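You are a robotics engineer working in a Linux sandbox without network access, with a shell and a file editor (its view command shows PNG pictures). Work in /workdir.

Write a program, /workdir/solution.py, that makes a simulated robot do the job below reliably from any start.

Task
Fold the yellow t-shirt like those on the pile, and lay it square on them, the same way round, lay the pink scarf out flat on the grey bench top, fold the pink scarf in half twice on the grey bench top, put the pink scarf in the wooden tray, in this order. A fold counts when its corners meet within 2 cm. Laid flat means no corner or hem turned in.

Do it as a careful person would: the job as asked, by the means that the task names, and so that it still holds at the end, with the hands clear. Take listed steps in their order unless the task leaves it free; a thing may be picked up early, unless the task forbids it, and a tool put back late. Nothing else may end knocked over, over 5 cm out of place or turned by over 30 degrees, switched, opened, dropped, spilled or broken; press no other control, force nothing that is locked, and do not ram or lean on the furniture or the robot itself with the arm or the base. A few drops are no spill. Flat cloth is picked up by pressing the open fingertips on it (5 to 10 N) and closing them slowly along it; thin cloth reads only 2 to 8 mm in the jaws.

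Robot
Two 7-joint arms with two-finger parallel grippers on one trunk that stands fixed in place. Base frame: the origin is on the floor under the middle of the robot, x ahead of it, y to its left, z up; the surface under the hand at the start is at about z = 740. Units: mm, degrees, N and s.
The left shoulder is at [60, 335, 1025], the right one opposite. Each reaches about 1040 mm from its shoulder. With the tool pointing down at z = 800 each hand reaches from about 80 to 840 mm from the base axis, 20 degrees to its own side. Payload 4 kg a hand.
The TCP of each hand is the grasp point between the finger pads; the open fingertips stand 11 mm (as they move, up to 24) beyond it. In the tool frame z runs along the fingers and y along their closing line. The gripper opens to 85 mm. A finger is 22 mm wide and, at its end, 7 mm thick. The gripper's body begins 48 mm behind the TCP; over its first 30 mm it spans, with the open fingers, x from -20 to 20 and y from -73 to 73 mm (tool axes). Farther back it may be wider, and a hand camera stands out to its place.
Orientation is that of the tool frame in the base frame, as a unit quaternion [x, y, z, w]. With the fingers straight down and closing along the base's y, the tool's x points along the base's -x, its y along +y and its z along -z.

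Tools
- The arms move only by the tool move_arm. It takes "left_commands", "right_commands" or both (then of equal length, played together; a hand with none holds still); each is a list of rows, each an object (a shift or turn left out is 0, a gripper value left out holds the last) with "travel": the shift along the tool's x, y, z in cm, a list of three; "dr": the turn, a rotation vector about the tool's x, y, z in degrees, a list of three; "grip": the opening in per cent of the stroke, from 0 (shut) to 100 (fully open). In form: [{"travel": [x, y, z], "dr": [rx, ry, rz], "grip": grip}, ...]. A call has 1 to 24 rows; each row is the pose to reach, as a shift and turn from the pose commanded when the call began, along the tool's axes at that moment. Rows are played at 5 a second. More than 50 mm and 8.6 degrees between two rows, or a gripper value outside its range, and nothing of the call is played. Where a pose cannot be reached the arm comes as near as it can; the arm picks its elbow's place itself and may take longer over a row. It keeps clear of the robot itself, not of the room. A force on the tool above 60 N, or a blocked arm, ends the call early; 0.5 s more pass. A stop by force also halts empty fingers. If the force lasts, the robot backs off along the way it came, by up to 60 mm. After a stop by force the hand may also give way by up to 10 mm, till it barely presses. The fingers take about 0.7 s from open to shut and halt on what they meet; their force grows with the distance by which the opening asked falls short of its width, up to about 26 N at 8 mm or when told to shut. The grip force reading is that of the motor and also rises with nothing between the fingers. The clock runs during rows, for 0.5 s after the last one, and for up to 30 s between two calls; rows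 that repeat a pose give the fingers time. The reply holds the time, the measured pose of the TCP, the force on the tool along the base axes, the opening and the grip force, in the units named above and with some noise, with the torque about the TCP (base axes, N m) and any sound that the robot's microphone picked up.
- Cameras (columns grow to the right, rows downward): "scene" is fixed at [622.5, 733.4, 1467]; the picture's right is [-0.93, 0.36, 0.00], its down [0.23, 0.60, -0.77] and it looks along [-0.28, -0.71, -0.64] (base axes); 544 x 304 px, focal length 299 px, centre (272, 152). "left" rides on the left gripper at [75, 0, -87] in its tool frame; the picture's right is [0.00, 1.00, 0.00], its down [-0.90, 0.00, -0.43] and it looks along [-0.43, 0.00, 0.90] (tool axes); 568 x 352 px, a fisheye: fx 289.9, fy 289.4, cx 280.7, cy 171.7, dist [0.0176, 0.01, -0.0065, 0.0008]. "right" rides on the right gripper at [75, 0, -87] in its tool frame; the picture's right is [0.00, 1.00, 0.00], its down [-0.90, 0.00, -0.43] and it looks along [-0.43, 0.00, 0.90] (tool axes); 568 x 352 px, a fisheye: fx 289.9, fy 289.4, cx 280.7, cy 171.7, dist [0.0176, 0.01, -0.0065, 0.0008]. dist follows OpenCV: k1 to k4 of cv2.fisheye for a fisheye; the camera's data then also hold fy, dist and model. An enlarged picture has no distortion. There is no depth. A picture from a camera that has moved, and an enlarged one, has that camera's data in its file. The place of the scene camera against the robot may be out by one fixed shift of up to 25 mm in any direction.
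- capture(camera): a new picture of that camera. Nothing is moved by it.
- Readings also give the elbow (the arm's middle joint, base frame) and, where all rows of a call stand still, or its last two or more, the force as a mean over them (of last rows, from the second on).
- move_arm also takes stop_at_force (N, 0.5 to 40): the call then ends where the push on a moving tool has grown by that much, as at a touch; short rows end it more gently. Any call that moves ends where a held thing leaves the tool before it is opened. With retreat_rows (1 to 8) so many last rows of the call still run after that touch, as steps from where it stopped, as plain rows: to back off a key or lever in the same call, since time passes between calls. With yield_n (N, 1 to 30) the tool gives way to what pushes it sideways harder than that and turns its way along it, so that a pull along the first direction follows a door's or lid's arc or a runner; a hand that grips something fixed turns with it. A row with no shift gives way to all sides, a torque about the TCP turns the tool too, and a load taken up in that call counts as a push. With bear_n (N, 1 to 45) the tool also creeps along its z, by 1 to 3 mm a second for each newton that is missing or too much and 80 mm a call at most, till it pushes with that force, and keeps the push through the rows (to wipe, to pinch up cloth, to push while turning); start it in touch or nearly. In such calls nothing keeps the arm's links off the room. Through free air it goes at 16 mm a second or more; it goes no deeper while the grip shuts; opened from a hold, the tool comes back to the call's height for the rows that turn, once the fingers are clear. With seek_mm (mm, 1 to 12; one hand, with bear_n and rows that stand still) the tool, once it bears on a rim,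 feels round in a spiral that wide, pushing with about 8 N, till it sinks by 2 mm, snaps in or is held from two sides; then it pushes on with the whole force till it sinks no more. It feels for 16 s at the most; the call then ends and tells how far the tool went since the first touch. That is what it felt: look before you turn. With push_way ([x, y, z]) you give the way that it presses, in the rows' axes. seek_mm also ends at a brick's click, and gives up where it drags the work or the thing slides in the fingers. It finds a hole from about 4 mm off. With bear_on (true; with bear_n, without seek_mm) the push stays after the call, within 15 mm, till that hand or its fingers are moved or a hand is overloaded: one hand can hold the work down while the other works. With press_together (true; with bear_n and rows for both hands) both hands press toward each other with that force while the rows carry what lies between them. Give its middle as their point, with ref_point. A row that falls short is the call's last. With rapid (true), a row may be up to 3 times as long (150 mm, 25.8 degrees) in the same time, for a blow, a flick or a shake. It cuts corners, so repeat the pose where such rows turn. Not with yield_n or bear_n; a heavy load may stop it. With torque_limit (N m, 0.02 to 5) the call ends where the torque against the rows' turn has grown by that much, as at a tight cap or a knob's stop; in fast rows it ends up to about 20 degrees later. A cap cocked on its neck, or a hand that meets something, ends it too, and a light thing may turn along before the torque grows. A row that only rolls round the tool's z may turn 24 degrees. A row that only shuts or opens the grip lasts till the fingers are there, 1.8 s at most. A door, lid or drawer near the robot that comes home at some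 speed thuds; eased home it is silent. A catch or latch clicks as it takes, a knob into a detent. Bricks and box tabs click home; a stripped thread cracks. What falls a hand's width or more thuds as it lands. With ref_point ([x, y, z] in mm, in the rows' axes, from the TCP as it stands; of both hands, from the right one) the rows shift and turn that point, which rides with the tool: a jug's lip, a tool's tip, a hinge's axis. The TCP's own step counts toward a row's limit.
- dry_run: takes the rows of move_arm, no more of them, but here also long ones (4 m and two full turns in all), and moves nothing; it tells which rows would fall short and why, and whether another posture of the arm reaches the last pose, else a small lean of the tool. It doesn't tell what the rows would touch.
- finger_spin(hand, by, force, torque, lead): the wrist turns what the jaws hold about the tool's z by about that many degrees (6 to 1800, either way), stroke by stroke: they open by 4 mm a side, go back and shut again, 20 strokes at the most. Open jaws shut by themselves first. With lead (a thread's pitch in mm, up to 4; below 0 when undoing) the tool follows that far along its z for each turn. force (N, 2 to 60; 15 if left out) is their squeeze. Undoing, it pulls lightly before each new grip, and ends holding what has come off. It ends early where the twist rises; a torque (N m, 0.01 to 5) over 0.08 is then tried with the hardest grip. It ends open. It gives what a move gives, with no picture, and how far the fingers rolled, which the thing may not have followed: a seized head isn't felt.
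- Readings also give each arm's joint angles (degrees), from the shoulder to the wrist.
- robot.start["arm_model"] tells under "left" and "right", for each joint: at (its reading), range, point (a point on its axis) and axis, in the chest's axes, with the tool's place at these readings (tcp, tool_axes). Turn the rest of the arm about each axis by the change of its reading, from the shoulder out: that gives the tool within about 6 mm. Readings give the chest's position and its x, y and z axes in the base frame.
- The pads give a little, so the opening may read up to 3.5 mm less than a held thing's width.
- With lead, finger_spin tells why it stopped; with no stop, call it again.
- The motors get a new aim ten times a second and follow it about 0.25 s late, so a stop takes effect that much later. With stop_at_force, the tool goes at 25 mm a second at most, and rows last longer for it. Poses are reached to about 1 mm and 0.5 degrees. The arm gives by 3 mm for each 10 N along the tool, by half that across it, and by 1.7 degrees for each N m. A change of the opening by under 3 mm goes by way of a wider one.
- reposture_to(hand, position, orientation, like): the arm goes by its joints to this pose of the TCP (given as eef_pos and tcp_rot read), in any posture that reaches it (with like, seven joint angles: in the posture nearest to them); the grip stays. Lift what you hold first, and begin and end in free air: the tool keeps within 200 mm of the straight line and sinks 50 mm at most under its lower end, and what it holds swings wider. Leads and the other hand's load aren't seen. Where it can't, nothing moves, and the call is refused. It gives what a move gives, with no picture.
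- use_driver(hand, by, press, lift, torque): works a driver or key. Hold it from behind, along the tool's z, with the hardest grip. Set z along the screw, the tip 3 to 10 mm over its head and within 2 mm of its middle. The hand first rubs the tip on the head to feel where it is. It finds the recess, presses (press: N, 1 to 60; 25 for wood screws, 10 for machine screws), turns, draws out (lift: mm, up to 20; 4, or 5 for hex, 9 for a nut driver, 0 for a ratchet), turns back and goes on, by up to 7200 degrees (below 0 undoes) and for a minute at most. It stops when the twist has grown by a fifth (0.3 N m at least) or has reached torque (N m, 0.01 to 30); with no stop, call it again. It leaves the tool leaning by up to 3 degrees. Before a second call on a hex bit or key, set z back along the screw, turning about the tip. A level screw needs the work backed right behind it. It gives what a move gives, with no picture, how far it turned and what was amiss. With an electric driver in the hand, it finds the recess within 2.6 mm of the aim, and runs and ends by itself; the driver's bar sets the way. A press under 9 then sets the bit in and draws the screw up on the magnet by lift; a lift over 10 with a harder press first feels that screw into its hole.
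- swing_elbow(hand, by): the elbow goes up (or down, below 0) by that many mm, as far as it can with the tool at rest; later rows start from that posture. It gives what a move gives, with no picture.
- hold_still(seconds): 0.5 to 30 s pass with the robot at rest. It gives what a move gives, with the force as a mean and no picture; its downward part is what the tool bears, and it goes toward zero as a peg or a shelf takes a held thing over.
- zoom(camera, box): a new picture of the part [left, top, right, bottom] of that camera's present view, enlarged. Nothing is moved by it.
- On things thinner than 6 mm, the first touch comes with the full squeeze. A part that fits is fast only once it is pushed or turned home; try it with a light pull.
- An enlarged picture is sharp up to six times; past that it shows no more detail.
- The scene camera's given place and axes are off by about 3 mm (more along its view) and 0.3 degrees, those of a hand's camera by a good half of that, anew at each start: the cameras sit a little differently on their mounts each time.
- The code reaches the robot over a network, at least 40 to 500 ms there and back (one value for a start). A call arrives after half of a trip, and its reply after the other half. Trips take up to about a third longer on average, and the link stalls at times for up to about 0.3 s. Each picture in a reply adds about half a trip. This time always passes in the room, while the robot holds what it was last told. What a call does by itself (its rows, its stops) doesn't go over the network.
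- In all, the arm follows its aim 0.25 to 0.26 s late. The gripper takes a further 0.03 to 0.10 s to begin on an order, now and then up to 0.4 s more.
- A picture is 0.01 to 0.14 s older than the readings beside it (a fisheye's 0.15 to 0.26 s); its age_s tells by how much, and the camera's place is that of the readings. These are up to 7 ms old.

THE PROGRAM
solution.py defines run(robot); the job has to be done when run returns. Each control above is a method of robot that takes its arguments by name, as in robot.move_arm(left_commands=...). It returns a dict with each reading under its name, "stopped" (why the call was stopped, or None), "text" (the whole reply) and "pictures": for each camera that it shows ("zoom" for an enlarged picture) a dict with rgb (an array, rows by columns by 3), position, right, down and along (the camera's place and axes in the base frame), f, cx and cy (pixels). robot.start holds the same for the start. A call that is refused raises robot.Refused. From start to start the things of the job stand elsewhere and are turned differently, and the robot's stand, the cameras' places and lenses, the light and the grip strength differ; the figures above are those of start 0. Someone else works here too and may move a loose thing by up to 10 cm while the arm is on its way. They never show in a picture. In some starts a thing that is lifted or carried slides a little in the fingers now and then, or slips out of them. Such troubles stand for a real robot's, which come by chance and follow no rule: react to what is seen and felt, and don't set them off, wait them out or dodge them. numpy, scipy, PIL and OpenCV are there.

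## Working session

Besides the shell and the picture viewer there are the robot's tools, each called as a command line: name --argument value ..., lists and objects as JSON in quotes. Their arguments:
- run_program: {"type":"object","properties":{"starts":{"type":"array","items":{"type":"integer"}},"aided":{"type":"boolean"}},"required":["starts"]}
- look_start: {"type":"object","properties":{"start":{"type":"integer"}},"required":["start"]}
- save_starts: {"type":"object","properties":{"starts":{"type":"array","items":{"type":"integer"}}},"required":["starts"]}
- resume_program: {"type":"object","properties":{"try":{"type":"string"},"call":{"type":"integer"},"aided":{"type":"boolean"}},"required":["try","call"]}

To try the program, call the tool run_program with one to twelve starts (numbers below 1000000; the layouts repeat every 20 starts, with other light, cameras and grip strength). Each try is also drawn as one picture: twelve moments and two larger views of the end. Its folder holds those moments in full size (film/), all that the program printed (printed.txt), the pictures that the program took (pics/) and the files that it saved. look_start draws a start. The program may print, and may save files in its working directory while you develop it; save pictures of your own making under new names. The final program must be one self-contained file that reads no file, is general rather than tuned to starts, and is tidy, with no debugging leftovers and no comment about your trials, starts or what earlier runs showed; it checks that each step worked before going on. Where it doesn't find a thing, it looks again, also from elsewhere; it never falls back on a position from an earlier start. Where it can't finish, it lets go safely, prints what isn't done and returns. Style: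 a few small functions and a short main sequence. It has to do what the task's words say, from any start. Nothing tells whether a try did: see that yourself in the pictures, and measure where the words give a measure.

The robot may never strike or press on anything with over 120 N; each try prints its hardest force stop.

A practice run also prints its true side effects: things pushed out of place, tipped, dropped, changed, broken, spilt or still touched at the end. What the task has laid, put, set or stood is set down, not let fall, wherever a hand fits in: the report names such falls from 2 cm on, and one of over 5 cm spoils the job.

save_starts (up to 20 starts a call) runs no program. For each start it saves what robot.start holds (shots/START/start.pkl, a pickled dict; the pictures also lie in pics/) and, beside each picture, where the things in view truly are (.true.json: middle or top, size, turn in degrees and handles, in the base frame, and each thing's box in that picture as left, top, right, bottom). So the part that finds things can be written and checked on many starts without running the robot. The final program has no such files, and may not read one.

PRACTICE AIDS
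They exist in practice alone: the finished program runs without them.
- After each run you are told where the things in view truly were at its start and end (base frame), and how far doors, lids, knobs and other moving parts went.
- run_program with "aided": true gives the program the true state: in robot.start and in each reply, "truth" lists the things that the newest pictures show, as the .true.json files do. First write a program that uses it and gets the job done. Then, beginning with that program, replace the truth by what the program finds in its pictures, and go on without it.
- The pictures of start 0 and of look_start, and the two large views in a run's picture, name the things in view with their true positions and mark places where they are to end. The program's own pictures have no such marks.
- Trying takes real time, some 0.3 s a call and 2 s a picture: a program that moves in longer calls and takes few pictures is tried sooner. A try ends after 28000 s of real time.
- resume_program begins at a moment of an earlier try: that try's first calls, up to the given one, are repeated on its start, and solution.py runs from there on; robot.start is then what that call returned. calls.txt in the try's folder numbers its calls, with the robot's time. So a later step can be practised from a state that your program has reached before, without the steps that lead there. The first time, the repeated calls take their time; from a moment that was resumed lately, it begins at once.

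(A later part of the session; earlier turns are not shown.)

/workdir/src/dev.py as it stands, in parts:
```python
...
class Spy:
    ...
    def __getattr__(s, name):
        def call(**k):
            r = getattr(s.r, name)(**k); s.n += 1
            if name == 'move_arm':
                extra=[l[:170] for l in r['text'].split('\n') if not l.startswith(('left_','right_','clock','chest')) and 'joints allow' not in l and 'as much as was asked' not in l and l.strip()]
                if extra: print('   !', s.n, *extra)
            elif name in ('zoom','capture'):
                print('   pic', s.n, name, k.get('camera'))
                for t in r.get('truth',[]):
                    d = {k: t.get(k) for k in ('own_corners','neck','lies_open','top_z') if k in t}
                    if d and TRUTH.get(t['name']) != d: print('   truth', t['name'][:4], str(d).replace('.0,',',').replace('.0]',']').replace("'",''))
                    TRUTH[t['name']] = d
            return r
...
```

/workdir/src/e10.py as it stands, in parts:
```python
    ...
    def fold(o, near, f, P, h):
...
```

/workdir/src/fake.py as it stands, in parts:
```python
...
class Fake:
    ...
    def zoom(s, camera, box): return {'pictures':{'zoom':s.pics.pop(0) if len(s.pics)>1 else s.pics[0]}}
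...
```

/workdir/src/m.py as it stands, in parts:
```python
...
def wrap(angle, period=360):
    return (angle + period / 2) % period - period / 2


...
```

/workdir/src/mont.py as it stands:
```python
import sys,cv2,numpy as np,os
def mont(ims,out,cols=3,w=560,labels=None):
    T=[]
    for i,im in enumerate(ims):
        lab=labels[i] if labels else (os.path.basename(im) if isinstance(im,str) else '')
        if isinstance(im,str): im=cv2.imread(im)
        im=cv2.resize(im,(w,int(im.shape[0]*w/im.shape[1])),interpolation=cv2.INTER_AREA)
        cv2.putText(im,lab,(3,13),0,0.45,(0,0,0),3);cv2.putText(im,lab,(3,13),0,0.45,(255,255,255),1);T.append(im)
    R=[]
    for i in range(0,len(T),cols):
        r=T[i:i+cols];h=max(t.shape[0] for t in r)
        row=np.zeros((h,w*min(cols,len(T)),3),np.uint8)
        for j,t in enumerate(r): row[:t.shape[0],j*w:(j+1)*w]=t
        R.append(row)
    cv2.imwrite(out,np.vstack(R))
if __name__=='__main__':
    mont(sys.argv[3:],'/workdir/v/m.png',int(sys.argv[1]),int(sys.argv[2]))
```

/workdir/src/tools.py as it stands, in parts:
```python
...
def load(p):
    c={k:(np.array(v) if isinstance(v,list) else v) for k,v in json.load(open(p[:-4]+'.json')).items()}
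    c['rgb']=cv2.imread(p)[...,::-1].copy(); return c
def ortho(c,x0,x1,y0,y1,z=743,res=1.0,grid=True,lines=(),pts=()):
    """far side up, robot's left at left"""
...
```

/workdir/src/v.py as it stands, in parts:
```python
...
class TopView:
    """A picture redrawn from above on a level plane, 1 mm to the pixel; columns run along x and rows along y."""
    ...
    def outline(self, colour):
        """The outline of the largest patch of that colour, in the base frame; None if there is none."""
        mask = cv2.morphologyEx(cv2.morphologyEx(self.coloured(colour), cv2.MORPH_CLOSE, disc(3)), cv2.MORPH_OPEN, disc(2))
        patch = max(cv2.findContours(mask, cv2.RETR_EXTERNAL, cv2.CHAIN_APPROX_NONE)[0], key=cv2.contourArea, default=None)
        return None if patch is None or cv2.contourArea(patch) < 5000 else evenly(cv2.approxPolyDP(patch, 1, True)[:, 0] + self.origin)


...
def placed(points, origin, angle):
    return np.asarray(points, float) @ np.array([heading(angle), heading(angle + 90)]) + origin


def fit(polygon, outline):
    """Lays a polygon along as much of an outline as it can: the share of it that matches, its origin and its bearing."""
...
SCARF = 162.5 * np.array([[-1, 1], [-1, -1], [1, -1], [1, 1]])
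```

run_program --starts '[0,1,2,3,4,5,6,7,8,9,10,11]' --aided true

```text
start 0: the program ran to its end; ended at 162 s after 64 calls; force stops 0; side effects: none; picture: runs/013_start0/film.png
truly, at the start (base frame, mm): yellow t-shirt middle [621.0, -576.0, 774.0], its own corners (two of the hem, then the upper outer ends) [[559.0, -574.0, 742.0], [615.0, -575.0, 741.0], [656.0, -672.0, 741.0], [567.0, -494.0, 741.0]], the middle of its top edge [706.0, -592.0, 745.0], 20% lying open; pink scarf middle [643.0, 284.0, 757.0], its own corners [[676.0, 250.0, 741.0], [706.0, 363.0, 741.0], [545.0, 371.0, 741.0], [535.0, 169.0, 741.0]], 37% lying open; grey bench top top [598.0, -160.0, 740.0], turned 90.0 degrees; wooden tray top [363.0, 240.0, 746.0], turned -90.0 degrees; wooden tray middle [363.0, 240.0, 754.0], turned -90.0 degrees
truly, at the end (base frame, mm): yellow t-shirt middle [621.0, -576.0, 774.0], its own corners (two of the hem, then the upper outer ends) [[559.0, -574.0, 742.0], [615.0, -575.0, 741.0], [656.0, -672.0, 741.0], [567.0, -494.0, 741.0]], the middle of its top edge [706.0, -592.0, 745.0], 20% lying open; pink scarf middle [414.0, 128.0, 762.0], its own corners [[346.0, 52.0, 741.0], [384.0, 142.0, 747.0], [574.0, 89.0, 741.0], [458.0, 53.0, 747.0]], 30% lying open; grey bench top top [598.0, -160.0, 740.0], turned 90.0 degrees; wooden tray top [357.0, 239.0, 746.0], turned -90.0 degrees; wooden tray middle [357.0, 239.0, 754.0], turned -90.0 degrees

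start 1: the program ran to its end; ended at 146 s after 58 calls; force stops 0; side effects: none; picture: runs/013_start1/film.png
truly, at the start (base frame, mm): yellow t-shirt middle [621.0, -576.0, 774.0], its own corners (two of the hem, then the upper outer ends) [[559.0, -574.0, 742.0], [615.0, -575.0, 741.0], [656.0, -672.0, 741.0], [567.0, -494.0, 741.0]], the middle of its top edge [706.0, -592.0, 745.0], 20% lying open; pink scarf middle [643.0, 284.0, 757.0], its own corners [[676.0, 250.0, 741.0], [706.0, 363.0, 741.0], [545.0, 371.0, 741.0], [535.0, 169.0, 741.0]], 37% lying open; grey bench top top [598.0, -160.0, 740.0], turned 90.0 degrees; wooden tray top [363.0, 240.0, 746.0], turned -90.0 degrees; wooden tray middle [363.0, 240.0, 754.0], turned -90.0 degrees
truly, at the end (base frame, mm): yellow t-shirt middle [621.0, -576.0, 774.0], its own corners (two of the hem, then the upper outer ends) [[559.0, -574.0, 742.0], [615.0, -575.0, 741.0], [656.0, -672.0, 741.0], [567.0, -494.0, 741.0]], the middle of its top edge [706.0, -592.0, 745.0], 20% lying open; pink scarf middle [349.0, 243.0, 760.0], its own corners [[318.0, 167.0, 749.0], [432.0, 201.0, 747.0], [414.0, 200.0, 771.0], [429.0, 264.0, 760.0]], 18% lying open; grey bench top top [598.0, -160.0, 740.0], turned 90.0 degrees; wooden tray top [363.0, 240.0, 746.0], turned -90.0 degrees; wooden tray middle [363.0, 240.0, 754.0], turned -90.0 degrees

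start 2: the program ran to its end; ended at 143 s after 58 calls; force stops 0; side effects: none; picture: runs/013_start2/film.png
truly, at the start (base frame, mm): yellow t-shirt middle [615.0, -684.0, 774.0], its own corners (two of the hem, then the upper outer ends) [[677.0, -686.0, 742.0], [621.0, -685.0, 741.0], [580.0, -588.0, 741.0], [669.0, -766.0, 741.0]], the middle of its top edge [530.0, -668.0, 745.0], 20% lying open; pink scarf middle [643.0, 184.0, 757.0], its own corners [[676.0, 150.0, 741.0], [706.0, 263.0, 741.0], [545.0, 271.0, 741.0], [535.0, 69.0, 741.0]], 37% lying open; grey bench top top [598.0, -260.0, 740.0], turned 90.0 degrees; wooden tray top [364.0, 122.0, 746.0], turned -90.0 degrees; wooden tray middle [364.0, 122.0, 754.0], turned -90.0 degrees; folded teal t-shirt middle [362.0, -697.0, 771.0], turned -87.0 degrees; folded green t-shirt middle [373.0, -692.0, 750.0], turned -90.0 degrees
truly, at the end (base frame, mm): yellow t-shirt middle [615.0, -684.0, 774.0], its own corners (two of the hem, then the upper outer ends) [[677.0, -686.0, 742.0], [621.0, -685.0, 741.0], [580.0, -588.0, 741.0], [669.0, -766.0, 741.0]], the middle of its top edge [530.0, -668.0, 745.0], 20% lying open; pink scarf middle [366.0, 116.0, 750.0], its own corners [[428.0, 40.0, 747.0], [438.0, 38.0, 749.0], [441.0, 30.0, 747.0], [441.0, 43.0, 746.0]], 25% lying open; grey bench top top [598.0, -260.0, 740.0], turned 90.0 degrees; wooden tray top [364.0, 122.0, 746.0], turned -90.0 degrees; wooden tray middle [364.0, 122.0, 754.0], turned -90.0 degrees

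start 3: the program ran to its end; ended at 143 s after 61 calls; force stops 0; side effects: none; picture: runs/013_start3/film.png
truly, at the start (base frame, mm): yellow t-shirt middle [622.0, -576.0, 774.0], its own corners (two of the hem, then the upper outer ends) [[559.0, -574.0, 742.0], [615.0, -574.0, 741.0], [656.0, -672.0, 741.0], [568.0, -494.0, 741.0]], the middle of its top edge [706.0, -592.0, 745.0], 20% lying open; pink scarf middle [643.0, 284.0, 757.0], its own corners [[676.0, 250.0, 741.0], [706.0, 364.0, 741.0], [545.0, 371.0, 741.0], [535.0, 169.0, 741.0]], 37% lying open; grey bench top top [598.0, -160.0, 740.0], turned 90.0 degrees; wooden tray top [363.0, 240.0, 746.0], turned -90.0 degrees; wooden tray middle [363.0, 240.0, 754.0], turned -90.0 degrees
truly, at the end (base frame, mm): yellow t-shirt middle [622.0, -576.0, 774.0], its own corners (two of the hem, then the upper outer ends) [[559.0, -574.0, 742.0], [615.0, -574.0, 741.0], [656.0, -672.0, 741.0], [568.0, -494.0, 741.0]], the middle of its top edge [706.0, -592.0, 745.0], 20% lying open; pink scarf middle [448.0, 157.0, 767.0], its own corners [[291.0, 143.0, 760.0], [493.0, 98.0, 776.0], [560.0, 110.0, 743.0], [438.0, 101.0, 760.0]], 20% lying open; grey bench top top [598.0, -160.0, 740.0], turned 90.0 degrees; wooden tray top [363.0, 240.0, 746.0], turned -90.0 degrees; wooden tray middle [363.0, 240.0, 754.0], turned -90.0 degrees

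start 4: the program ran to its end; ended at 172 s after 62 calls; force stops 0; side effects: none; picture: runs/013_start4/film.png
truly, at the start (base frame, mm): yellow t-shirt middle [622.0, -576.0, 774.0], its own corners (two of the hem, then the upper outer ends) [[559.0, -574.0, 742.0], [615.0, -574.0, 741.0], [656.0, -672.0, 741.0], [568.0, -494.0, 741.0]], the middle of its top edge [706.0, -592.0, 745.0], 20% lying open; pink scarf middle [643.0, 284.0, 757.0], its own corners [[676.0, 250.0, 741.0], [706.0, 364.0, 741.0], [545.0, 371.0, 741.0], [535.0, 169.0, 741.0]], 37% lying open; grey bench top top [598.0, -160.0, 740.0], turned 90.0 degrees; wooden tray top [363.0, 240.0, 746.0], turned -90.0 degrees; wooden tray middle [363.0, 240.0, 754.0], turned -90.0 degrees
truly, at the end (base frame, mm): yellow t-shirt middle [622.0, -576.0, 774.0], its own corners (two of the hem, then the upper outer ends) [[559.0, -574.0, 742.0], [615.0, -574.0, 741.0], [656.0, -672.0, 741.0], [568.0, -494.0, 741.0]], the middle of its top edge [706.0, -592.0, 745.0], 20% lying open; pink scarf middle [592.0, -138.0, 745.0], its own corners [[642.0, -327.0, 741.0], [710.0, -22.0, 744.0], [700.0, -46.0, 751.0], [492.0, -148.0, 741.0]], 53% lying open; grey bench top top [598.0, -160.0, 740.0], turned 90.0 degrees; wooden tray top [363.0, 240.0, 746.0], turned -90.0 degrees; wooden tray middle [363.0, 240.0, 754.0], turned -90.0 degrees

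start 5: the program ran to its end; ended at 149 s after 64 calls; force stops 0; side effects: none; picture: runs/013_start5/film.png
truly, at the start (base frame, mm): yellow t-shirt middle [622.0, -576.0, 774.0], its own corners (two of the hem, then the upper outer ends) [[559.0, -574.0, 742.0], [615.0, -574.0, 741.0], [656.0, -672.0, 741.0], [568.0, -494.0, 741.0]], the middle of its top edge [706.0, -592.0, 745.0], 20% lying open; pink scarf middle [643.0, 284.0, 757.0], its own corners [[676.0, 250.0, 741.0], [706.0, 364.0, 741.0], [545.0, 371.0, 741.0], [535.0, 169.0, 741.0]], 37% lying open; grey bench top top [598.0, -160.0, 740.0], turned 90.0 degrees; wooden tray top [363.0, 240.0, 746.0], turned -90.0 degrees; wooden tray middle [363.0, 240.0, 754.0], turned -90.0 degrees
truly, at the end (base frame, mm): yellow t-shirt middle [622.0, -576.0, 774.0], its own corners (two of the hem, then the upper outer ends) [[559.0, -574.0, 742.0], [615.0, -574.0, 741.0], [656.0, -672.0, 741.0], [568.0, -494.0, 741.0]], the middle of its top edge [706.0, -592.0, 745.0], 20% lying open; pink scarf middle [437.0, 104.0, 758.0], its own corners [[382.0, 136.0, 747.0], [359.0, 101.0, 743.0], [452.0, 58.0, 741.0], [455.0, -9.0, 745.0]], 24% lying open; grey bench top top [598.0, -160.0, 740.0], turned 90.0 degrees; wooden tray top [363.0, 240.0, 746.0], turned -90.0 degrees; wooden tray middle [363.0, 240.0, 754.0], turned -90.0 degrees

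start 6: the program ran to its end; ended at 156 s after 63 calls; force stops 0; side effects: none; picture: runs/013_start6/film.png
truly, at the start (base frame, mm): yellow t-shirt middle [621.0, -576.0, 774.0], its own corners (two of the hem, then the upper outer ends) [[559.0, -574.0, 742.0], [615.0, -575.0, 741.0], [656.0, -672.0, 741.0], [567.0, -494.0, 741.0]], the middle of its top edge [706.0, -592.0, 745.0], 20% lying open; pink scarf middle [643.0, 284.0, 757.0], its own corners [[676.0, 250.0, 741.0], [706.0, 363.0, 741.0], [545.0, 371.0, 741.0], [535.0, 169.0, 741.0]], 37% lying open; grey bench top top [598.0, -160.0, 740.0], turned 90.0 degrees; wooden tray top [363.0, 240.0, 746.0], turned -90.0 degrees; wooden tray middle [363.0, 240.0, 754.0], turned -90.0 degrees; folded teal t-shirt middle [365.0, -584.0, 771.0], turned -79.0 degrees; folded green t-shirt middle [375.0, -571.0, 750.0], turned -81.0 degrees
truly, at the end (base frame, mm): yellow t-shirt middle [621.0, -576.0, 774.0], its own corners (two of the hem, then the upper outer ends) [[559.0, -574.0, 742.0], [615.0, -575.0, 741.0], [656.0, -672.0, 741.0], [567.0, -494.0, 741.0]], the middle of its top edge [706.0, -592.0, 745.0], 20% lying open; pink scarf middle [600.0, -95.0, 747.0], its own corners [[663.0, -278.0, 741.0], [685.0, -31.0, 742.0], [678.0, -45.0, 743.0], [480.0, -106.0, 741.0]], 48% lying open; grey bench top top [598.0, -160.0, 740.0], turned 90.0 degrees; wooden tray top [363.0, 240.0, 746.0], turned -90.0 degrees; wooden tray middle [363.0, 240.0, 754.0], turned -90.0 degrees

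start 7: the program ran to its end; ended at 155 s after 63 calls; force stops 1, the hardest at 60 N; side effects: none; picture: runs/013_start7/film.png
truly, at the start (base frame, mm): yellow t-shirt middle [621.0, -576.0, 774.0], its own corners (two of the hem, then the upper outer ends) [[559.0, -574.0, 742.0], [615.0, -575.0, 741.0], [656.0, -672.0, 741.0], [567.0, -494.0, 741.0]], the middle of its top edge [706.0, -592.0, 745.0], 20% lying open; pink scarf middle [643.0, 284.0, 757.0], its own corners [[676.0, 250.0, 741.0], [706.0, 363.0, 741.0], [545.0, 371.0, 741.0], [535.0, 169.0, 741.0]], 37% lying open; grey bench top top [598.0, -160.0, 740.0], turned 90.0 degrees; wooden tray top [363.0, 240.0, 746.0], turned -90.0 degrees; wooden tray middle [363.0, 240.0, 754.0], turned -90.0 degrees
truly, at the end (base frame, mm): yellow t-shirt middle [621.0, -576.0, 774.0], its own corners (two of the hem, then the upper outer ends) [[559.0, -574.0, 742.0], [615.0, -575.0, 741.0], [656.0, -672.0, 741.0], [567.0, -494.0, 741.0]], the middle of its top edge [706.0, -592.0, 745.0], 20% lying open; pink scarf middle [443.0, 75.0, 759.0], its own corners [[455.0, 9.0, 747.0], [290.0, 146.0, 754.0], [378.0, -29.0, 747.0], [514.0, 11.0, 741.0]], 33% lying open; grey bench top top [598.0, -160.0, 740.0], turned 90.0 degrees; wooden tray top [363.0, 240.0, 746.0], turned -90.0 degrees; wooden tray middle [363.0, 240.0, 754.0], turned -90.0 degrees

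start 8: the program ran to its end; ended at 176 s after 64 calls; force stops 0; side effects: none; picture: runs/013_start8/film.png
truly, at the start (base frame, mm): yellow t-shirt middle [615.0, -284.0, 774.0], its own corners (two of the hem, then the upper outer ends) [[677.0, -286.0, 742.0], [621.0, -285.0, 741.0], [580.0, -188.0, 741.0], [669.0, -366.0, 741.0]], the middle of its top edge [530.0, -268.0, 745.0], 20% lying open; pink scarf middle [643.0, 584.0, 757.0], its own corners [[676.0, 550.0, 741.0], [706.0, 663.0, 741.0], [545.0, 671.0, 741.0], [535.0, 469.0, 741.0]], 37% lying open; grey bench top top [598.0, 140.0, 740.0], turned 90.0 degrees; wooden tray top [361.0, 516.0, 746.0], turned -89.0 degrees; wooden tray middle [361.0, 516.0, 754.0], turned -89.0 degrees; folded teal t-shirt middle [367.0, -264.0, 771.0], turned -101.0 degrees
truly, at the end (base frame, mm): yellow t-shirt middle [615.0, -284.0, 774.0], its own corners (two of the hem, then the upper outer ends) [[677.0, -286.0, 742.0], [621.0, -285.0, 741.0], [580.0, -188.0, 741.0], [669.0, -366.0, 741.0]], the middle of its top edge [530.0, -268.0, 745.0], 20% lying open; pink scarf middle [418.0, 535.0, 763.0], its own corners [[474.0, 588.0, 747.0], [394.0, 598.0, 748.0], [459.0, 403.0, 771.0], [548.0, 481.0, 752.0]], 30% lying open; grey bench top top [598.0, 140.0, 740.0], turned 90.0 degrees; wooden tray top [361.0, 516.0, 746.0], turned -89.0 degrees; wooden tray middle [361.0, 516.0, 754.0], turned -89.0 degrees; folded teal t-shirt middle [367.0, -264.0, 771.0], turned -101.0 degrees; folded green t-shirt middle [377.0, -267.0, 750.0], turned -103.0 degrees

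start 9: the program ran to its end; ended at 163 s after 60 calls; force stops 0; side effects: none; picture: runs/013_start9/film.png
truly, at the start (base frame, mm): yellow t-shirt middle [622.0, -576.0, 774.0], its own corners (two of the hem, then the upper outer ends) [[559.0, -574.0, 742.0], [615.0, -574.0, 741.0], [656.0, -672.0, 741.0], [568.0, -494.0, 741.0]], the middle of its top edge [706.0, -592.0, 745.0], 20% lying open; pink scarf middle [643.0, 284.0, 757.0], its own corners [[676.0, 250.0, 741.0], [706.0, 364.0, 741.0], [545.0, 371.0, 741.0], [535.0, 169.0, 741.0]], 37% lying open; grey bench top top [598.0, -160.0, 740.0], turned 90.0 degrees; wooden tray top [363.0, 240.0, 746.0], turned -90.0 degrees; wooden tray middle [363.0, 240.0, 754.0], turned -90.0 degrees
truly, at the end (base frame, mm): yellow t-shirt middle [622.0, -576.0, 774.0], its own corners (two of the hem, then the upper outer ends) [[559.0, -574.0, 742.0], [615.0, -574.0, 741.0], [656.0, -672.0, 741.0], [568.0, -494.0, 741.0]], the middle of its top edge [706.0, -592.0, 745.0], 20% lying open; pink scarf middle [364.0, 250.0, 755.0], its own corners [[340.0, 138.0, 747.0], [494.0, 213.0, 768.0], [475.0, 181.0, 754.0], [413.0, 211.0, 747.0]], 30% lying open; grey bench top top [598.0, -160.0, 740.0], turned 90.0 degrees; wooden tray top [363.0, 240.0, 746.0], turned -90.0 degrees; wooden tray middle [363.0, 240.0, 754.0], turned -90.0 degrees

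start 10: the program ran to its end; ended at 161 s after 61 calls; force stops 0; side effects: none; picture: runs/013_start10/film.png
truly, at the start (base frame, mm): yellow t-shirt middle [622.0, -576.0, 774.0], its own corners (two of the hem, then the upper outer ends) [[559.0, -574.0, 742.0], [615.0, -574.0, 741.0], [656.0, -672.0, 741.0], [568.0, -494.0, 741.0]], the middle of its top edge [706.0, -592.0, 745.0], 20% lying open; pink scarf middle [643.0, 284.0, 757.0], its own corners [[676.0, 250.0, 741.0], [706.0, 364.0, 741.0], [545.0, 371.0, 741.0], [535.0, 169.0, 741.0]], 37% lying open; grey bench top top [598.0, -160.0, 740.0], turned 90.0 degrees; wooden tray top [363.0, 240.0, 746.0], turned -90.0 degrees; wooden tray middle [363.0, 240.0, 754.0], turned -90.0 degrees
truly, at the end (base frame, mm): yellow t-shirt middle [622.0, -576.0, 774.0], its own corners (two of the hem, then the upper outer ends) [[559.0, -574.0, 742.0], [615.0, -574.0, 741.0], [656.0, -672.0, 741.0], [568.0, -494.0, 741.0]], the middle of its top edge [706.0, -592.0, 745.0], 20% lying open; pink scarf middle [438.0, 80.0, 757.0], its own corners [[511.0, 28.0, 741.0], [461.0, 15.0, 746.0], [303.0, 153.0, 753.0], [431.0, 75.0, 741.0]], 31% lying open; grey bench top top [598.0, -160.0, 740.0], turned 90.0 degrees; wooden tray top [378.0, 221.0, 746.0], turned -89.0 degrees; wooden tray middle [378.0, 221.0, 754.0], turned -89.0 degrees

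start 11: the program ran to its end; ended at 173 s after 67 calls; force stops 0; side effects: none; picture: runs/013_start11/film.png
truly, at the start (base frame, mm): yellow t-shirt middle [622.0, -576.0, 774.0], its own corners (two of the hem, then the upper outer ends) [[559.0, -574.0, 742.0], [615.0, -574.0, 741.0], [656.0, -672.0, 741.0], [568.0, -494.0, 741.0]], the middle of its top edge [706.0, -592.0, 745.0], 20% lying open; pink scarf middle [643.0, 284.0, 757.0], its own corners [[676.0, 250.0, 741.0], [706.0, 364.0, 741.0], [545.0, 371.0, 741.0], [535.0, 169.0, 741.0]], 37% lying open; grey bench top top [598.0, -160.0, 740.0], turned 90.0 degrees; wooden tray top [363.0, 240.0, 746.0], turned -90.0 degrees; wooden tray middle [363.0, 240.0, 754.0], turned -90.0 degrees
truly, at the end (base frame, mm): yellow t-shirt middle [622.0, -576.0, 774.0], its own corners (two of the hem, then the upper outer ends) [[559.0, -574.0, 742.0], [615.0, -574.0, 741.0], [656.0, -672.0, 741.0], [568.0, -494.0, 741.0]], the middle of its top edge [706.0, -592.0, 745.0], 20% lying open; pink scarf middle [502.0, -121.0, 755.0], its own corners [[482.0, -269.0, 744.0], [468.0, -186.0, 741.0], [570.0, -84.0, 764.0], [528.0, -148.0, 747.0]], 20% lying open; grey bench top top [598.0, -160.0, 740.0], turned 90.0 degrees; wooden tray top [351.0, 241.0, 746.0], turned -90.0 degrees; wooden tray middle [351.0, 241.0, 754.0], turned -90.0 degrees
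```

```bash
cd /workdir; for s in 0 1 2 3 4 5 6 7 8 9 10 11; do grep -h -e variant -e ^fit -e ^fold -e 'tray meet' -e '!' runs/013_start$s/log.txt | cut -c1-100; done; sed -n 1,12p runs/013_start0/log.txt | grep '^\['
```

```text
variant 22 0 45
fit 0 0.82 seen [282, 44, 2, 3] true [68, 48, 4, 6] 764.0
fit 1 0.85 seen [5, 36, 2, 20] true [5, 44, 9, 15] 761.0
fit 2 0.87 seen [7, 25, 3, 8] true [12, 33, 5, 3] 765.0
fold [170. 344.] meet [ 10.  33. 304. 314. 322. 332.] 771.0
   ! 46 left hand out of reach, approached as far as the arm can: row 6 (row 6: the arm would meet t
   ! 51 left hand out of reach, approached as far as the arm can: row 3 (row 3: the arm would meet t
fold [202. 241.] meet [ 13.  60.  73. 178. 192. 198.] 785.0
   ! 59 stopped in row 1 (left hand): the held thing left the tool; the commanded pose is now the me
tray meet [ 98. 112. 116. 122. 197. 231.]
variant 36 0 45
fit 0 0.8 seen [292, 33, 4, 4] true [67, 22, 7, 1] 762.0
   ! 21 stopped in row 3 (right hand): the held thing left the tool; the commanded pose is now the m
fit 1 0.16 seen [17, 152, 253, 142] true [57, 147, 250, 221] 794.0
fit 2 0.25 seen [180, 41, 12, 151] true [217, 77, 60, 153] 785.0
fold [157. 225.] meet [ 45.  57. 125. 162. 177. 216.] 792.0
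   ! 43 left hand out of reach, approached as far as the arm can: row 6 (row 6: the arm would meet t
   ! 46 left hand out of reach, approached as far as the arm can: row 5 (row 5: the arm would meet t
fold [135. 151.] meet [ 36.  76.  80.  88.  98. 142.] 791.0
tray meet [ 30.  64.  67. 104. 119. 148.]
variant 22 1 45
fit 0 0.83 seen [42, 22, 3, 3] true [39, 19, 3, 5] 764.0
fit 1 0.92 seen [4, 9, 10, 8] true [4, 8, 5, 3] 756.0
fit 2 0.89 seen [3, 16, 1, 23] true [4, 12, 2, 23] 755.0
fold [169. 338.] meet [  7.  26. 312. 312. 330. 331.] 752.0
fold [169. 171.] meet [ 5. 12. 13. 19. 24. 26.] 759.0
tray meet [ 7.  9. 10. 13. 13. 16.]
variant 36 1 45
fit 0 0.81 seen [61, 9, 4, 3] true [103, 5, 6, 3] 762.0
fit 1 0.87 seen [3, 9, 20, 11] true [5, 9, 26, 13] 764.0
fit 2 0.29 seen [52, 259, 163, 13] true [65, 275, 263, 62] 792.0
   ! 35 left hand out of reach, approached as far as the arm can: row 5 (row 5: the arm would meet t
fold [158. 223.] meet [ 10.  48.  72.  79. 113. 118.] 790.0
fold [177. 170.] meet [ 23.  32.  39. 147. 151. 180.] 801.0
tray meet [ 57.  76. 124. 153. 208. 272.]
variant 22 2 45
fit 0 0.79 seen [53, 26, 3, 6] true [51, 25, 3, 7] 767.0
fit 1 0.92 seen [6, 9, 9, 13] true [5, 7, 7, 10] 753.0
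fit 2 0.88 seen [13, 29, 4, 11] true [17, 29, 5, 8] 760.0
   ! 39 stopped in row 3 (right hand): the held thing left the tool; the commanded pose is now the m
fold [218. 327.] meet [ 26. 228. 233. 247. 275. 299.] 770.0
   ! 44 left hand out of reach, approached as far as the arm can: row 6 (row 6: the arm would meet t
   ! 45 left hand out of reach, approached as far as the arm can: row 5 (row 5: joint 7 at its end (
   ! 50 left hand out of reach, approached as far as the arm can: row 2 (row 2: joint 7 at its end (
fold [217. 327.] meet [ 26. 228. 233. 247. 275. 299.] 769.0
tray meet [ 27. 232. 234. 252. 287. 313.]
variant 36 2 45
fit 0 0.88 seen [29, 13, 1, 1] true [30, 11, 4, 3] 761.0
fit 1 0.93 seen [3, 7, 3, 12] true [2, 5, 4, 9] 753.0
fit 2 0.3 seen [230, 11, 33, 160] true [249, 11, 112, 155] 779.0
   ! 35 left hand out of reach, approached as far as the arm can: row 6 (row 6: the arm would meet t
fold [251. 223.] meet [ 68. 100. 110. 136. 167. 199.] 775.0
   ! 45 left hand out of reach, approached as far as the arm can: row 7 (row 7: joint 7 at its end (
   ! 46 left hand out of reach, approached as far as the arm can: row 1 (row 1: joint 7 at its end (
   ! 51 left hand out of reach, approached as far as the arm can: row 2 (row 2: joint 6, 7 at its en
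fold [253. 225.] meet [ 68. 100. 110. 136. 167. 199.] 775.0
tray meet [ 42.  67. 102. 105. 146. 162.]
variant 22 0 60
fit 0 0.72 seen [50, 36, 4, 8] true [68, 20, 6, 6] 762.0
fit 1 0.8 seen [1, 45, 8, 18] true [2, 53, 16, 12] 762.0
fit 2 0.77 seen [7, 48, 9, 6] true [6, 53, 10, 6] 756.0
   ! 39 stopped in row 3 (right hand): the held thing left the tool; the commanded pose is now the m
fold [229. 311.] meet [ 16. 207. 218. 233. 248. 251.] 775.0
   ! 44 left hand out of reach, approached as far as the arm can: row 6 (row 6: the arm would meet t
   ! 45 left hand out of reach, approached as far as the arm can: row 5 (row 5: joint 7 at its end (
   ! 50 left hand out of reach, approached as far as the arm can: row 1 (row 1: joint 7 at its end (
fold [229. 313.] meet [ 16. 207. 218. 233. 248. 251.] 775.0
   ! 59 stopped in row 3 (left hand): the held thing left the tool; the commanded pose is now the me
tray meet [ 16. 207. 218. 233. 248. 251.]
variant 36 0 60
fit 0 0.82 seen [37, 19, 4, 4] true [39, 15, 8, 3] 760.0
fit 1 0.88 seen [3, 27, 8, 13] true [5, 28, 12, 13] 753.0
   ! 29 stopped in row 3 (left hand): the held thing left the tool; the commanded pose is now the me
fit 2 0.25 seen [16, 276, 184, 57] true [35, 291, 255, 57] 783.0
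   ! 36 left hand out of reach, approached as far as the arm can: row 5 (row 5: the arm would meet t
fold [211. 173.] meet [ 35.  73.  74. 106. 141. 152.] 787.0
fold [193. 275.] meet [ 30.  80. 100. 243. 247. 270.] 789.0
   ! 60 stops so far: 1, the hardest at 60 N stopped in row 12 (left hand): the force on the tool pa
   ! 61 stops so far: 1, the hardest at 60 N
   ! 62 stops so far: 1, the hardest at 60 N
tray meet [ 59.  86. 142. 196. 215. 262.]
variant 22 1 60
   ! 5 stops so far: 1 stopped in row 7 (right hand): the arm was blocked; the commanded pose is now
   ! 6 stops so far: 1
   ! 7 stops so far: 1
   ! 8 stops so far: 1
   ! 9 stops so far: 1
   ! 10 stops so far: 1
   ! 11 stops so far: 1
   ! 12 stops so far: 1
   ! 13 stops so far: 1
   ! 14 stops so far: 1
   ! 15 stops so far: 1
fit 0 0.29 seen [47, 279, 211, 6] true [22, 307, 224, 9] 776.0
   ! 17 stops so far: 1
   ! 18 stops so far: 1
   ! 19 stops so far: 1
   ! 20 stops so far: 1
   ! 21 stops so far: 1
   ! 22 left hand out of reach, approached as far as the arm can: row 10 (row 10: the arm would meet
   ! 23 stops so far: 1
   ! 24 stops so far: 1
   ! 25 stops so far: 1
   ! 26 stops so far: 1
fit 1 0.31 seen [32, 178, 176, 9] true [82, 211, 296, 15] 781.0
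   ! 28 stops so far: 1
   ! 29 stops so far: 1
   ! 30 stops so far: 1
   ! 31 stops so far: 1
   ! 32 right hand out of reach, approached as far as the arm can: row 9 (row 9: the arm would meet 
   ! 33 stops so far: 1
   ! 34 left hand out of reach, approached as far as the arm can: row 14 (row 14: the arm would meet
   ! 35 stops so far: 1
   ! 36 stops so far: 1
fit 2 0.29 seen [23, 180, 201, 16] true [104, 190, 217, 62] 782.0
   ! 38 stops so far: 1
   ! 39 stops so far: 1
   ! 40 stops so far: 1
   ! 41 stops so far: 1
   ! 42 stops so far: 1
   ! 43 stops so far: 1
   ! 44 stops so far: 1
   ! 45 stops so far: 1
fold [165. 259.] meet [ 61.  89.  91. 110. 177. 184.] 773.0
   ! 47 stops so far: 1
   ! 48 stops so far: 1
   ! 49 stops so far: 1
   ! 50 stops so far: 1
   ! 51 stops so far: 1
   ! 52 stops so far: 1
   ! 53 stops so far: 1
   ! 54 stops so far: 1
fold [198. 208.] meet [ 35. 110. 113. 131. 136. 183.] 786.0
   ! 56 stops so far: 1
   ! 57 stops so far: 1
   ! 58 stops so far: 1
   ! 59 stops so far: 1
   ! 60 stops so far: 1
   ! 61 stops so far: 1
   ! 62 stops so far: 1
   ! 63 stops so far: 1
tray meet [ 81. 120. 130. 187. 193. 207.]
variant 36 1 60
fit 0 0.82 seen [59, 32, 3, 3] true [85, 12, 7, 1] 776.0
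fit 1 0.88 seen [4, 35, 8, 11] true [6, 28, 11, 12] 753.0
   ! 29 stopped in row 6 (left hand): the held thing left the tool; the commanded pose is now the me
fit 2 0.31 seen [254, 80, 10, 93] true [255, 60, 34, 104] 781.0
fold [176. 277.] meet [ 63.  95. 127. 174. 185. 207.] 776.0
   ! 43 left hand out of reach, approached as far as the arm can: row 6 (row 6: the arm would meet t
   ! 47 left hand out of reach, approached as far as the arm can: row 2 (row 2: the arm would meet t
fold [175. 183.] meet [ 49.  55.  80.  81. 104. 124.] 777.0
tray meet [ 40.  69.  84. 103. 142. 173.]
variant 22 2 60
fit 0 0.88 seen [25, 25, 2, 4] true [24, 40, 4, 4] 767.0
fit 1 0.27 seen [40, 210, 183, 13] true [78, 231, 260, 11] 783.0
fit 2 0.26 seen [13, 274, 236, 37] true [129, 261, 231, 90] 785.0
   ! 34 left hand out of reach, approached as far as the arm can: row 5 (row 5: the arm would meet t
   ! 38 right hand out of reach, approached as far as the arm can: row 14 (row 14: the arm would mee
fold [164. 176.] meet [ 16.  43.  53. 106. 108. 146.] 797.0
fold [229. 156.] meet [ 22.  53.  72.  94. 125. 147.] 785.0
tray meet [ 52.  67.  93. 150. 210. 243.]
variant 36 2 60
fit 0 0.78 seen [62, 16, 3, 8] true [85, 11, 8, 5] 765.0
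fit 1 0.23 seen [39, 185, 273, 72] true [41, 196, 286, 46] 779.0
   ! 25 left hand out of reach, approached as far as the arm can: row 4 (row 4: the arm would meet t
   ! 26 left hand out of reach, approached as far as the arm can: row 4 (row 4: the arm would meet t
   ! 27 stops so far: 1
   ! 28 stops so far: 1
   ! 29 stops so far: 1
   ! 30 stops so far: 2 stopped in row 1 (left hand): the arm was blocked (hand on the other arm); t
   ! 31 stops so far: 2
   ! 32 stops so far: 2
   ! 33 stops so far: 2
   ! 34 stops so far: 2
   ! 35 stops so far: 2
fit 2 0.24 seen [218, 37, 34, 184] true [251, 127, 31, 188] 768.0
   ! 37 stops so far: 2
   ! 38 stops so far: 2
   ! 39 stops so far: 2
   ! 40 stops so far: 2
   ! 41 stops so far: 2
   ! 42 stops so far: 2
   ! 43 stops so far: 2
   ! 44 stops so far: 2
   ! 45 stops so far: 2
   ! 46 stops so far: 2
fold [201. 134.] meet [ 53.  89.  92. 111. 116. 118.] 784.0
   ! 48 stops so far: 2
   ! 49 stops so far: 2
   ! 50 stops so far: 2
   ! 51 stops so far: 2
   ! 52 stops so far: 2
   ! 53 stops so far: 2
   ! 54 stops so far: 2
   ! 55 stops so far: 2
   ! 56 stops so far: 2
fold [137. 260.] meet [ 71.  78.  84. 129. 146. 206.] 788.0
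   ! 58 stops so far: 2
   ! 59 stops so far: 2
   ! 60 stops so far: 2
   ! 61 stops so far: 2
   ! 62 stops so far: 2
   ! 63 stops so far: 2
   ! 64 stops so far: 2
   ! 65 stops so far: 2
   ! 66 stops so far: 2
tray meet [ 71.  78.  84. 129. 146. 206.]
[([702.0, 192.0], 92), ([705.0, 361.0], 88), ([530.0, 170.0], 83), ([477.0, 296.0], 62), ([539.0, 398.0], 62), ([750.0, 306.0], 47)]
```

```bash
cd /workdir; sed -i "s/if not l.startswith(('left_','right_','clock','chest'))/if not l.startswith(('left_','right_','clock','chest','stops so'))/" src/dev.py
python3 src/view.py 013 0,2,4,5,7 2,3,4 330 800 230 1.75 ; grep -h -B3 -A1 -e 'left the tool' runs/013_start{1,7,9,4}/log.txt | grep -e ^press -e ^shut | cut -c1-150 | head -12;  grep -h -e 'would meet' runs/013_start0/log.txt | head -1; grep -h blocked runs/013_start8/log.txt | head -1; grep -h ^press runs/013_start8/log.txt | head -1
```

```text
shut      114/44.0 | l [625, 21, 741, -41, 0, 0] e6 F[0, -2, 6] w2.0 | r [635, -256, 741, 47, 0, 0] e7 F[0, 0, 10] w1.2
press     166/60.5 | l [464, 30, 739, 47, 0, 0] e4 F[1, 0, 2] w45.8 | r [469, -241, 739, -24, 0, 0] e5 F[-1, 1, 5] w45.6
press     169/61.4 | l [464, 30, 739, 47, 0, 0] e5 F[0, 0, 6] w45.8 | r [469, -241, 739, -24, 0, 0] e5 F[0, 0, 4] w45.6
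shut      191/67.0 | l [465, 28, 741, 47, 0, 0] e6 F[0, -2, 9] w2.1 | r [471, -242, 741, -24, 0, 0] e7 F[-1, 0, 11] w2.7
press     202/70.0 | l [473, 3, 739, 42, 0, 0] e3 F[0, 1, 5] w45.2 | r [464, -247, 739, -77, 0, 0] e3 F[-1, 0, 5] w45.7
shut      223/75.7 | l [474, 2, 741, 42, 0, 0] e5 F[0, 0, 9] w1.4 | r [465, -247, 741, -78, 0, 0] e5 F[-1, 1, 12] w2.5
press     279/103.0 | l [501, 5, 739, 91, 0, 0] e3 F[0, -1, 6] w45.0 | r [507, -299, 739, -90, 0, 0] e3 F[-1, 1, 5] w45.8
shut      298/108.8 | l [501, 4, 741, 91, 0, 0] e5 F[-2, 0, 9] w2.4 | r [507, -300, 742, -90, 0, 0] e5 F[-1, 0, 12] w5.1
   ! 46 left hand out of reach, approached as far as the arm can: row 6 (row 6: the arm would meet the other arm; short by 47.0 mm and 15.0 degrees)
   ! 5 stops so far: 1 stopped in row 7 (right hand): the arm was blocked; the commanded pose is now the measured one
press     21/14.8 | l [551, 682, 739, 28, 0, 0] e3 F[-1, 0, 5] w45.7 | r [534, 495, 766, -13, 23, 40] e6 F[1, 0, -1] w45.1
```

View /workdir/v/m.png

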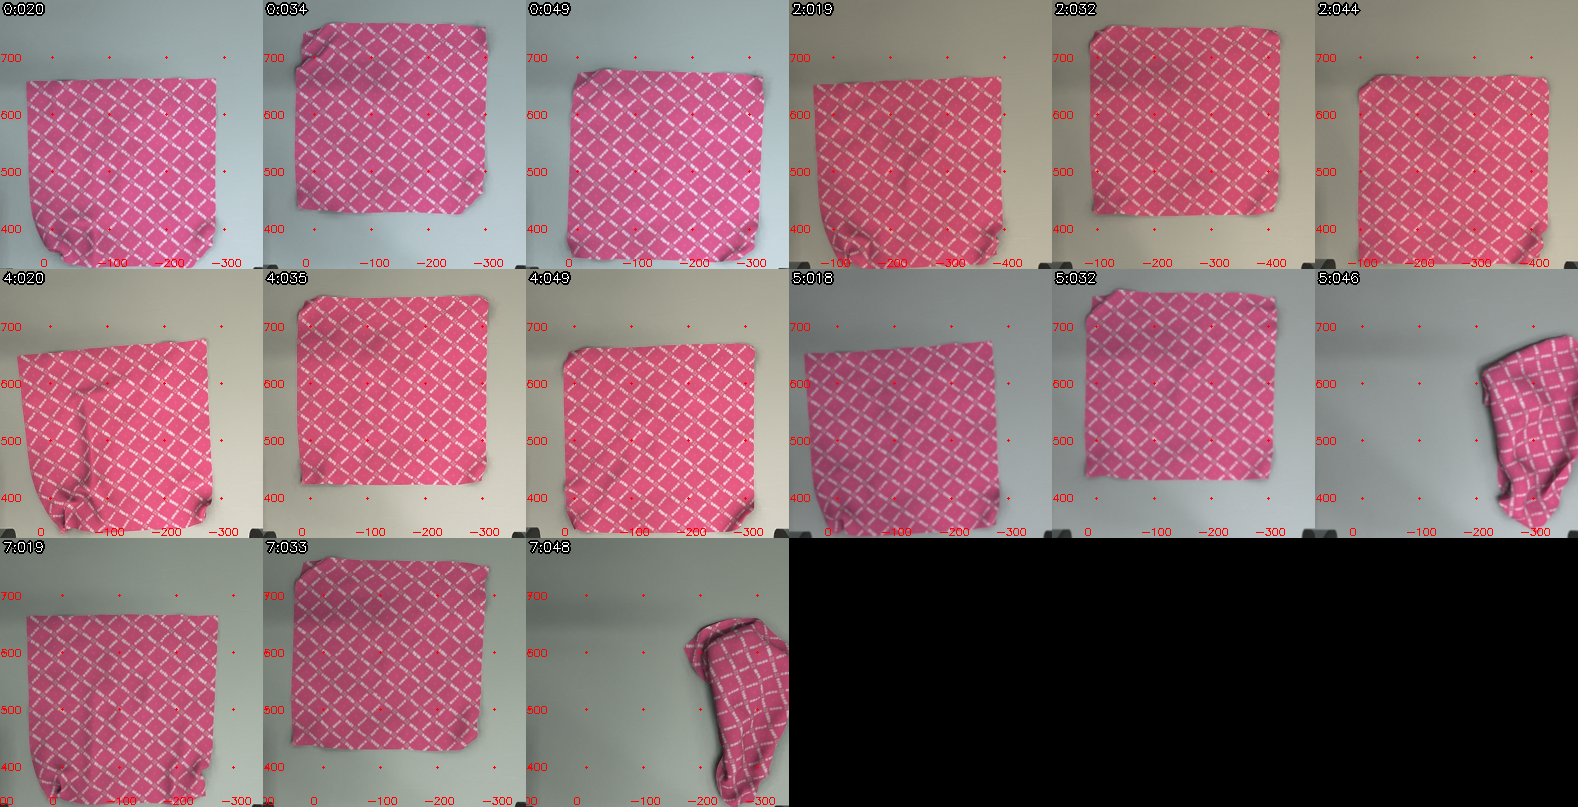

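```bash
cd /workdir; cat > /tmp/t2.py <<'E'
exec(open('/workdir/src/tools.py').read())
ims=[];L=[]
for s in (0,2,4,5):
    P=sorted(glob.glob(f'/workdir/runs/013_start{s}/pics/*zoom.png'))
    for ci,idx in ((1,(2,3)),(0,(2,3)),(3,(3,4)),(2,(3,4))):
        for i in idx:
            c=load(P[i]); o=TopView(c,c['position'][1]).outline('pink'); sc,org,a=fit(SCARF,o); K=placed(SCARF*.85,org,wrap(a,90))[ci]
            ims.append(ortho(c,K[0]-45,K[0]+45,K[1]-45,K[1]+45,res=.47,grid=False)); L.append(f'{s} c{ci} lay{i-2}')
mont(ims,'/workdir/v/m.png',8,190,L)
E
python3 /tmp/t2.py; for s in 0 2 4 5 10 11; do echo $s $(grep -h -e ^shut -e ^up -e ^taut runs/013_start$s/log.txt | head -9 | sed -E 's/ +[0-9]+\/[0-9.]+//; s/\| [lr] \[[^]]*\] e[0-9]+ //g' | sed 's/, /,/g'); done | cut -c1-420
```

```text
0 shut F[0,0,10] w3.2 F[1,0,7] w2.5 up F[0,0,0] w2.9 F[1,0,-1] w2.5 taut 210 F[0,-1,-1] w2.9 F[1,0,0] w2.5 shut F[1,-6,7] w2.8 F[0,5,9] w2.9 up F[-1,-1,0] w2.4 F[0,-1,-1] w1.6 taut 289 F[0,-1,-1] w2.4 F[0,0,1] w1.6 shut F[2,-4,10] w1.6 F[3,2,11] w11.9 up F[-1,0,0] w1.6 F[-1,1,-1] w2.0 taut 271 F[0,-1,0] w1.6 F[0,0,0] w2.0
2 shut F[0,2,9] w3.3 F[0,0,8] w2.4 up F[-1,0,0] w2.7 F[0,0,0] w2.4 taut 203 F[0,-2,0] w3.4 F[0,2,0] w2.4 shut F[1,-2,6] w2.1 F[0,3,9] w1.8 up F[-1,0,0] w2.1 F[1,0,0] w1.8 taut 297 F[0,-1,0] w2.1 F[-1,2,-1] w1.8 shut F[0,-6,5] w1.5 F[0,6,9] w3.0 up F[1,-2,-1] w1.5 F[0,1,0] w2.4 taut 273 F[-1,-2,1] w1.5 F[0,3,0] w2.6
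4 shut F[0,-1,10] w3.0 F[1,1,7] w2.3 up F[0,1,0] w2.6 F[-1,0,-1] w2.3 taut 212 F[-1,-1,0] w3.2 F[1,0,0] w2.3 shut F[0,-3,8] w2.3 F[-2,4,8] w2.4 up F[0,0,0] w1.8 F[0,0,0] w1.8 taut 296 F[0,-2,0] w1.8 F[0,1,0] w1.8 shut F[0,-4,8] w5.2 F[2,5,10] w2.0 up F[0,0,0] w2.1 F[0,0,-1] w1.8 taut 284 F[0,-1,0] w2.1 F[-1,2,0] w1.8
5 shut F[1,-1,12] w11.2 F[0,1,8] w2.0 up F[0,0,-1] w1.8 F[0,0,0] w2.0 taut 216 F[0,-2,0] w2.3 F[0,2,0] w2.0 shut F[1,-2,7] w1.8 F[0,0,7] w1.1 up F[0,0,0] w1.8 F[0,0,-1] w1.1 taut 280 F[-1,-2,0] w2.0 F[-3,3,-1] w0.7 shut F[-1,0,9] w0.0 F[1,-1,12] w1.5 up F[0,-1,0] w0.0 F[0,0,0] w1.5 taut 340 F[-1,0,0] w0.0 F[0,0,0] w1.5
10 shut F[0,0,11] w4.7 F[0,1,7] w1.9 up F[0,0,0] w1.9 F[-1,0,0] w1.9 taut 209 F[0,-2,0] w1.9 F[0,2,0] w1.9 shut F[-1,-6,6] w4.4 F[-1,4,9] w1.0 up F[0,1,0] w1.9 F[-1,1,0] w0.0 taut 340 F[-1,0,0] w1.9 F[1,0,0] w0.0 shut F[-2,2,8] w42.6 F[1,1,11] w8.0 up F[1,1,-1] w0.1 F[1,0,-1] w2.7 taut 340 F[0,0,0] w0.1 F[0,0,0] w2.7
11 shut F[-1,1,9] w5.3 F[0,0,8] w2.3 up F[0,0,0] w2.1 F[1,0,0] w2.3 taut 211 F[0,-1,0] w2.1 F[0,3,-1] w2.3 shut F[1,-2,7] w2.5 F[1,1,8] w1.2 up F[1,0,-2] w2.2 F[-1,-1,-1] w0.5 taut 340 F[0,0,0] w2.2 F[0,0,0] w0.5 shut F[-1,1,1] w0.0 F[1,0,0] w1.6 up F[1,10,-3] w0.0 F[0,-10,1] w1.6 taut 340 F[0,0,0] w0.0 F[0,0,0] w1.6
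```

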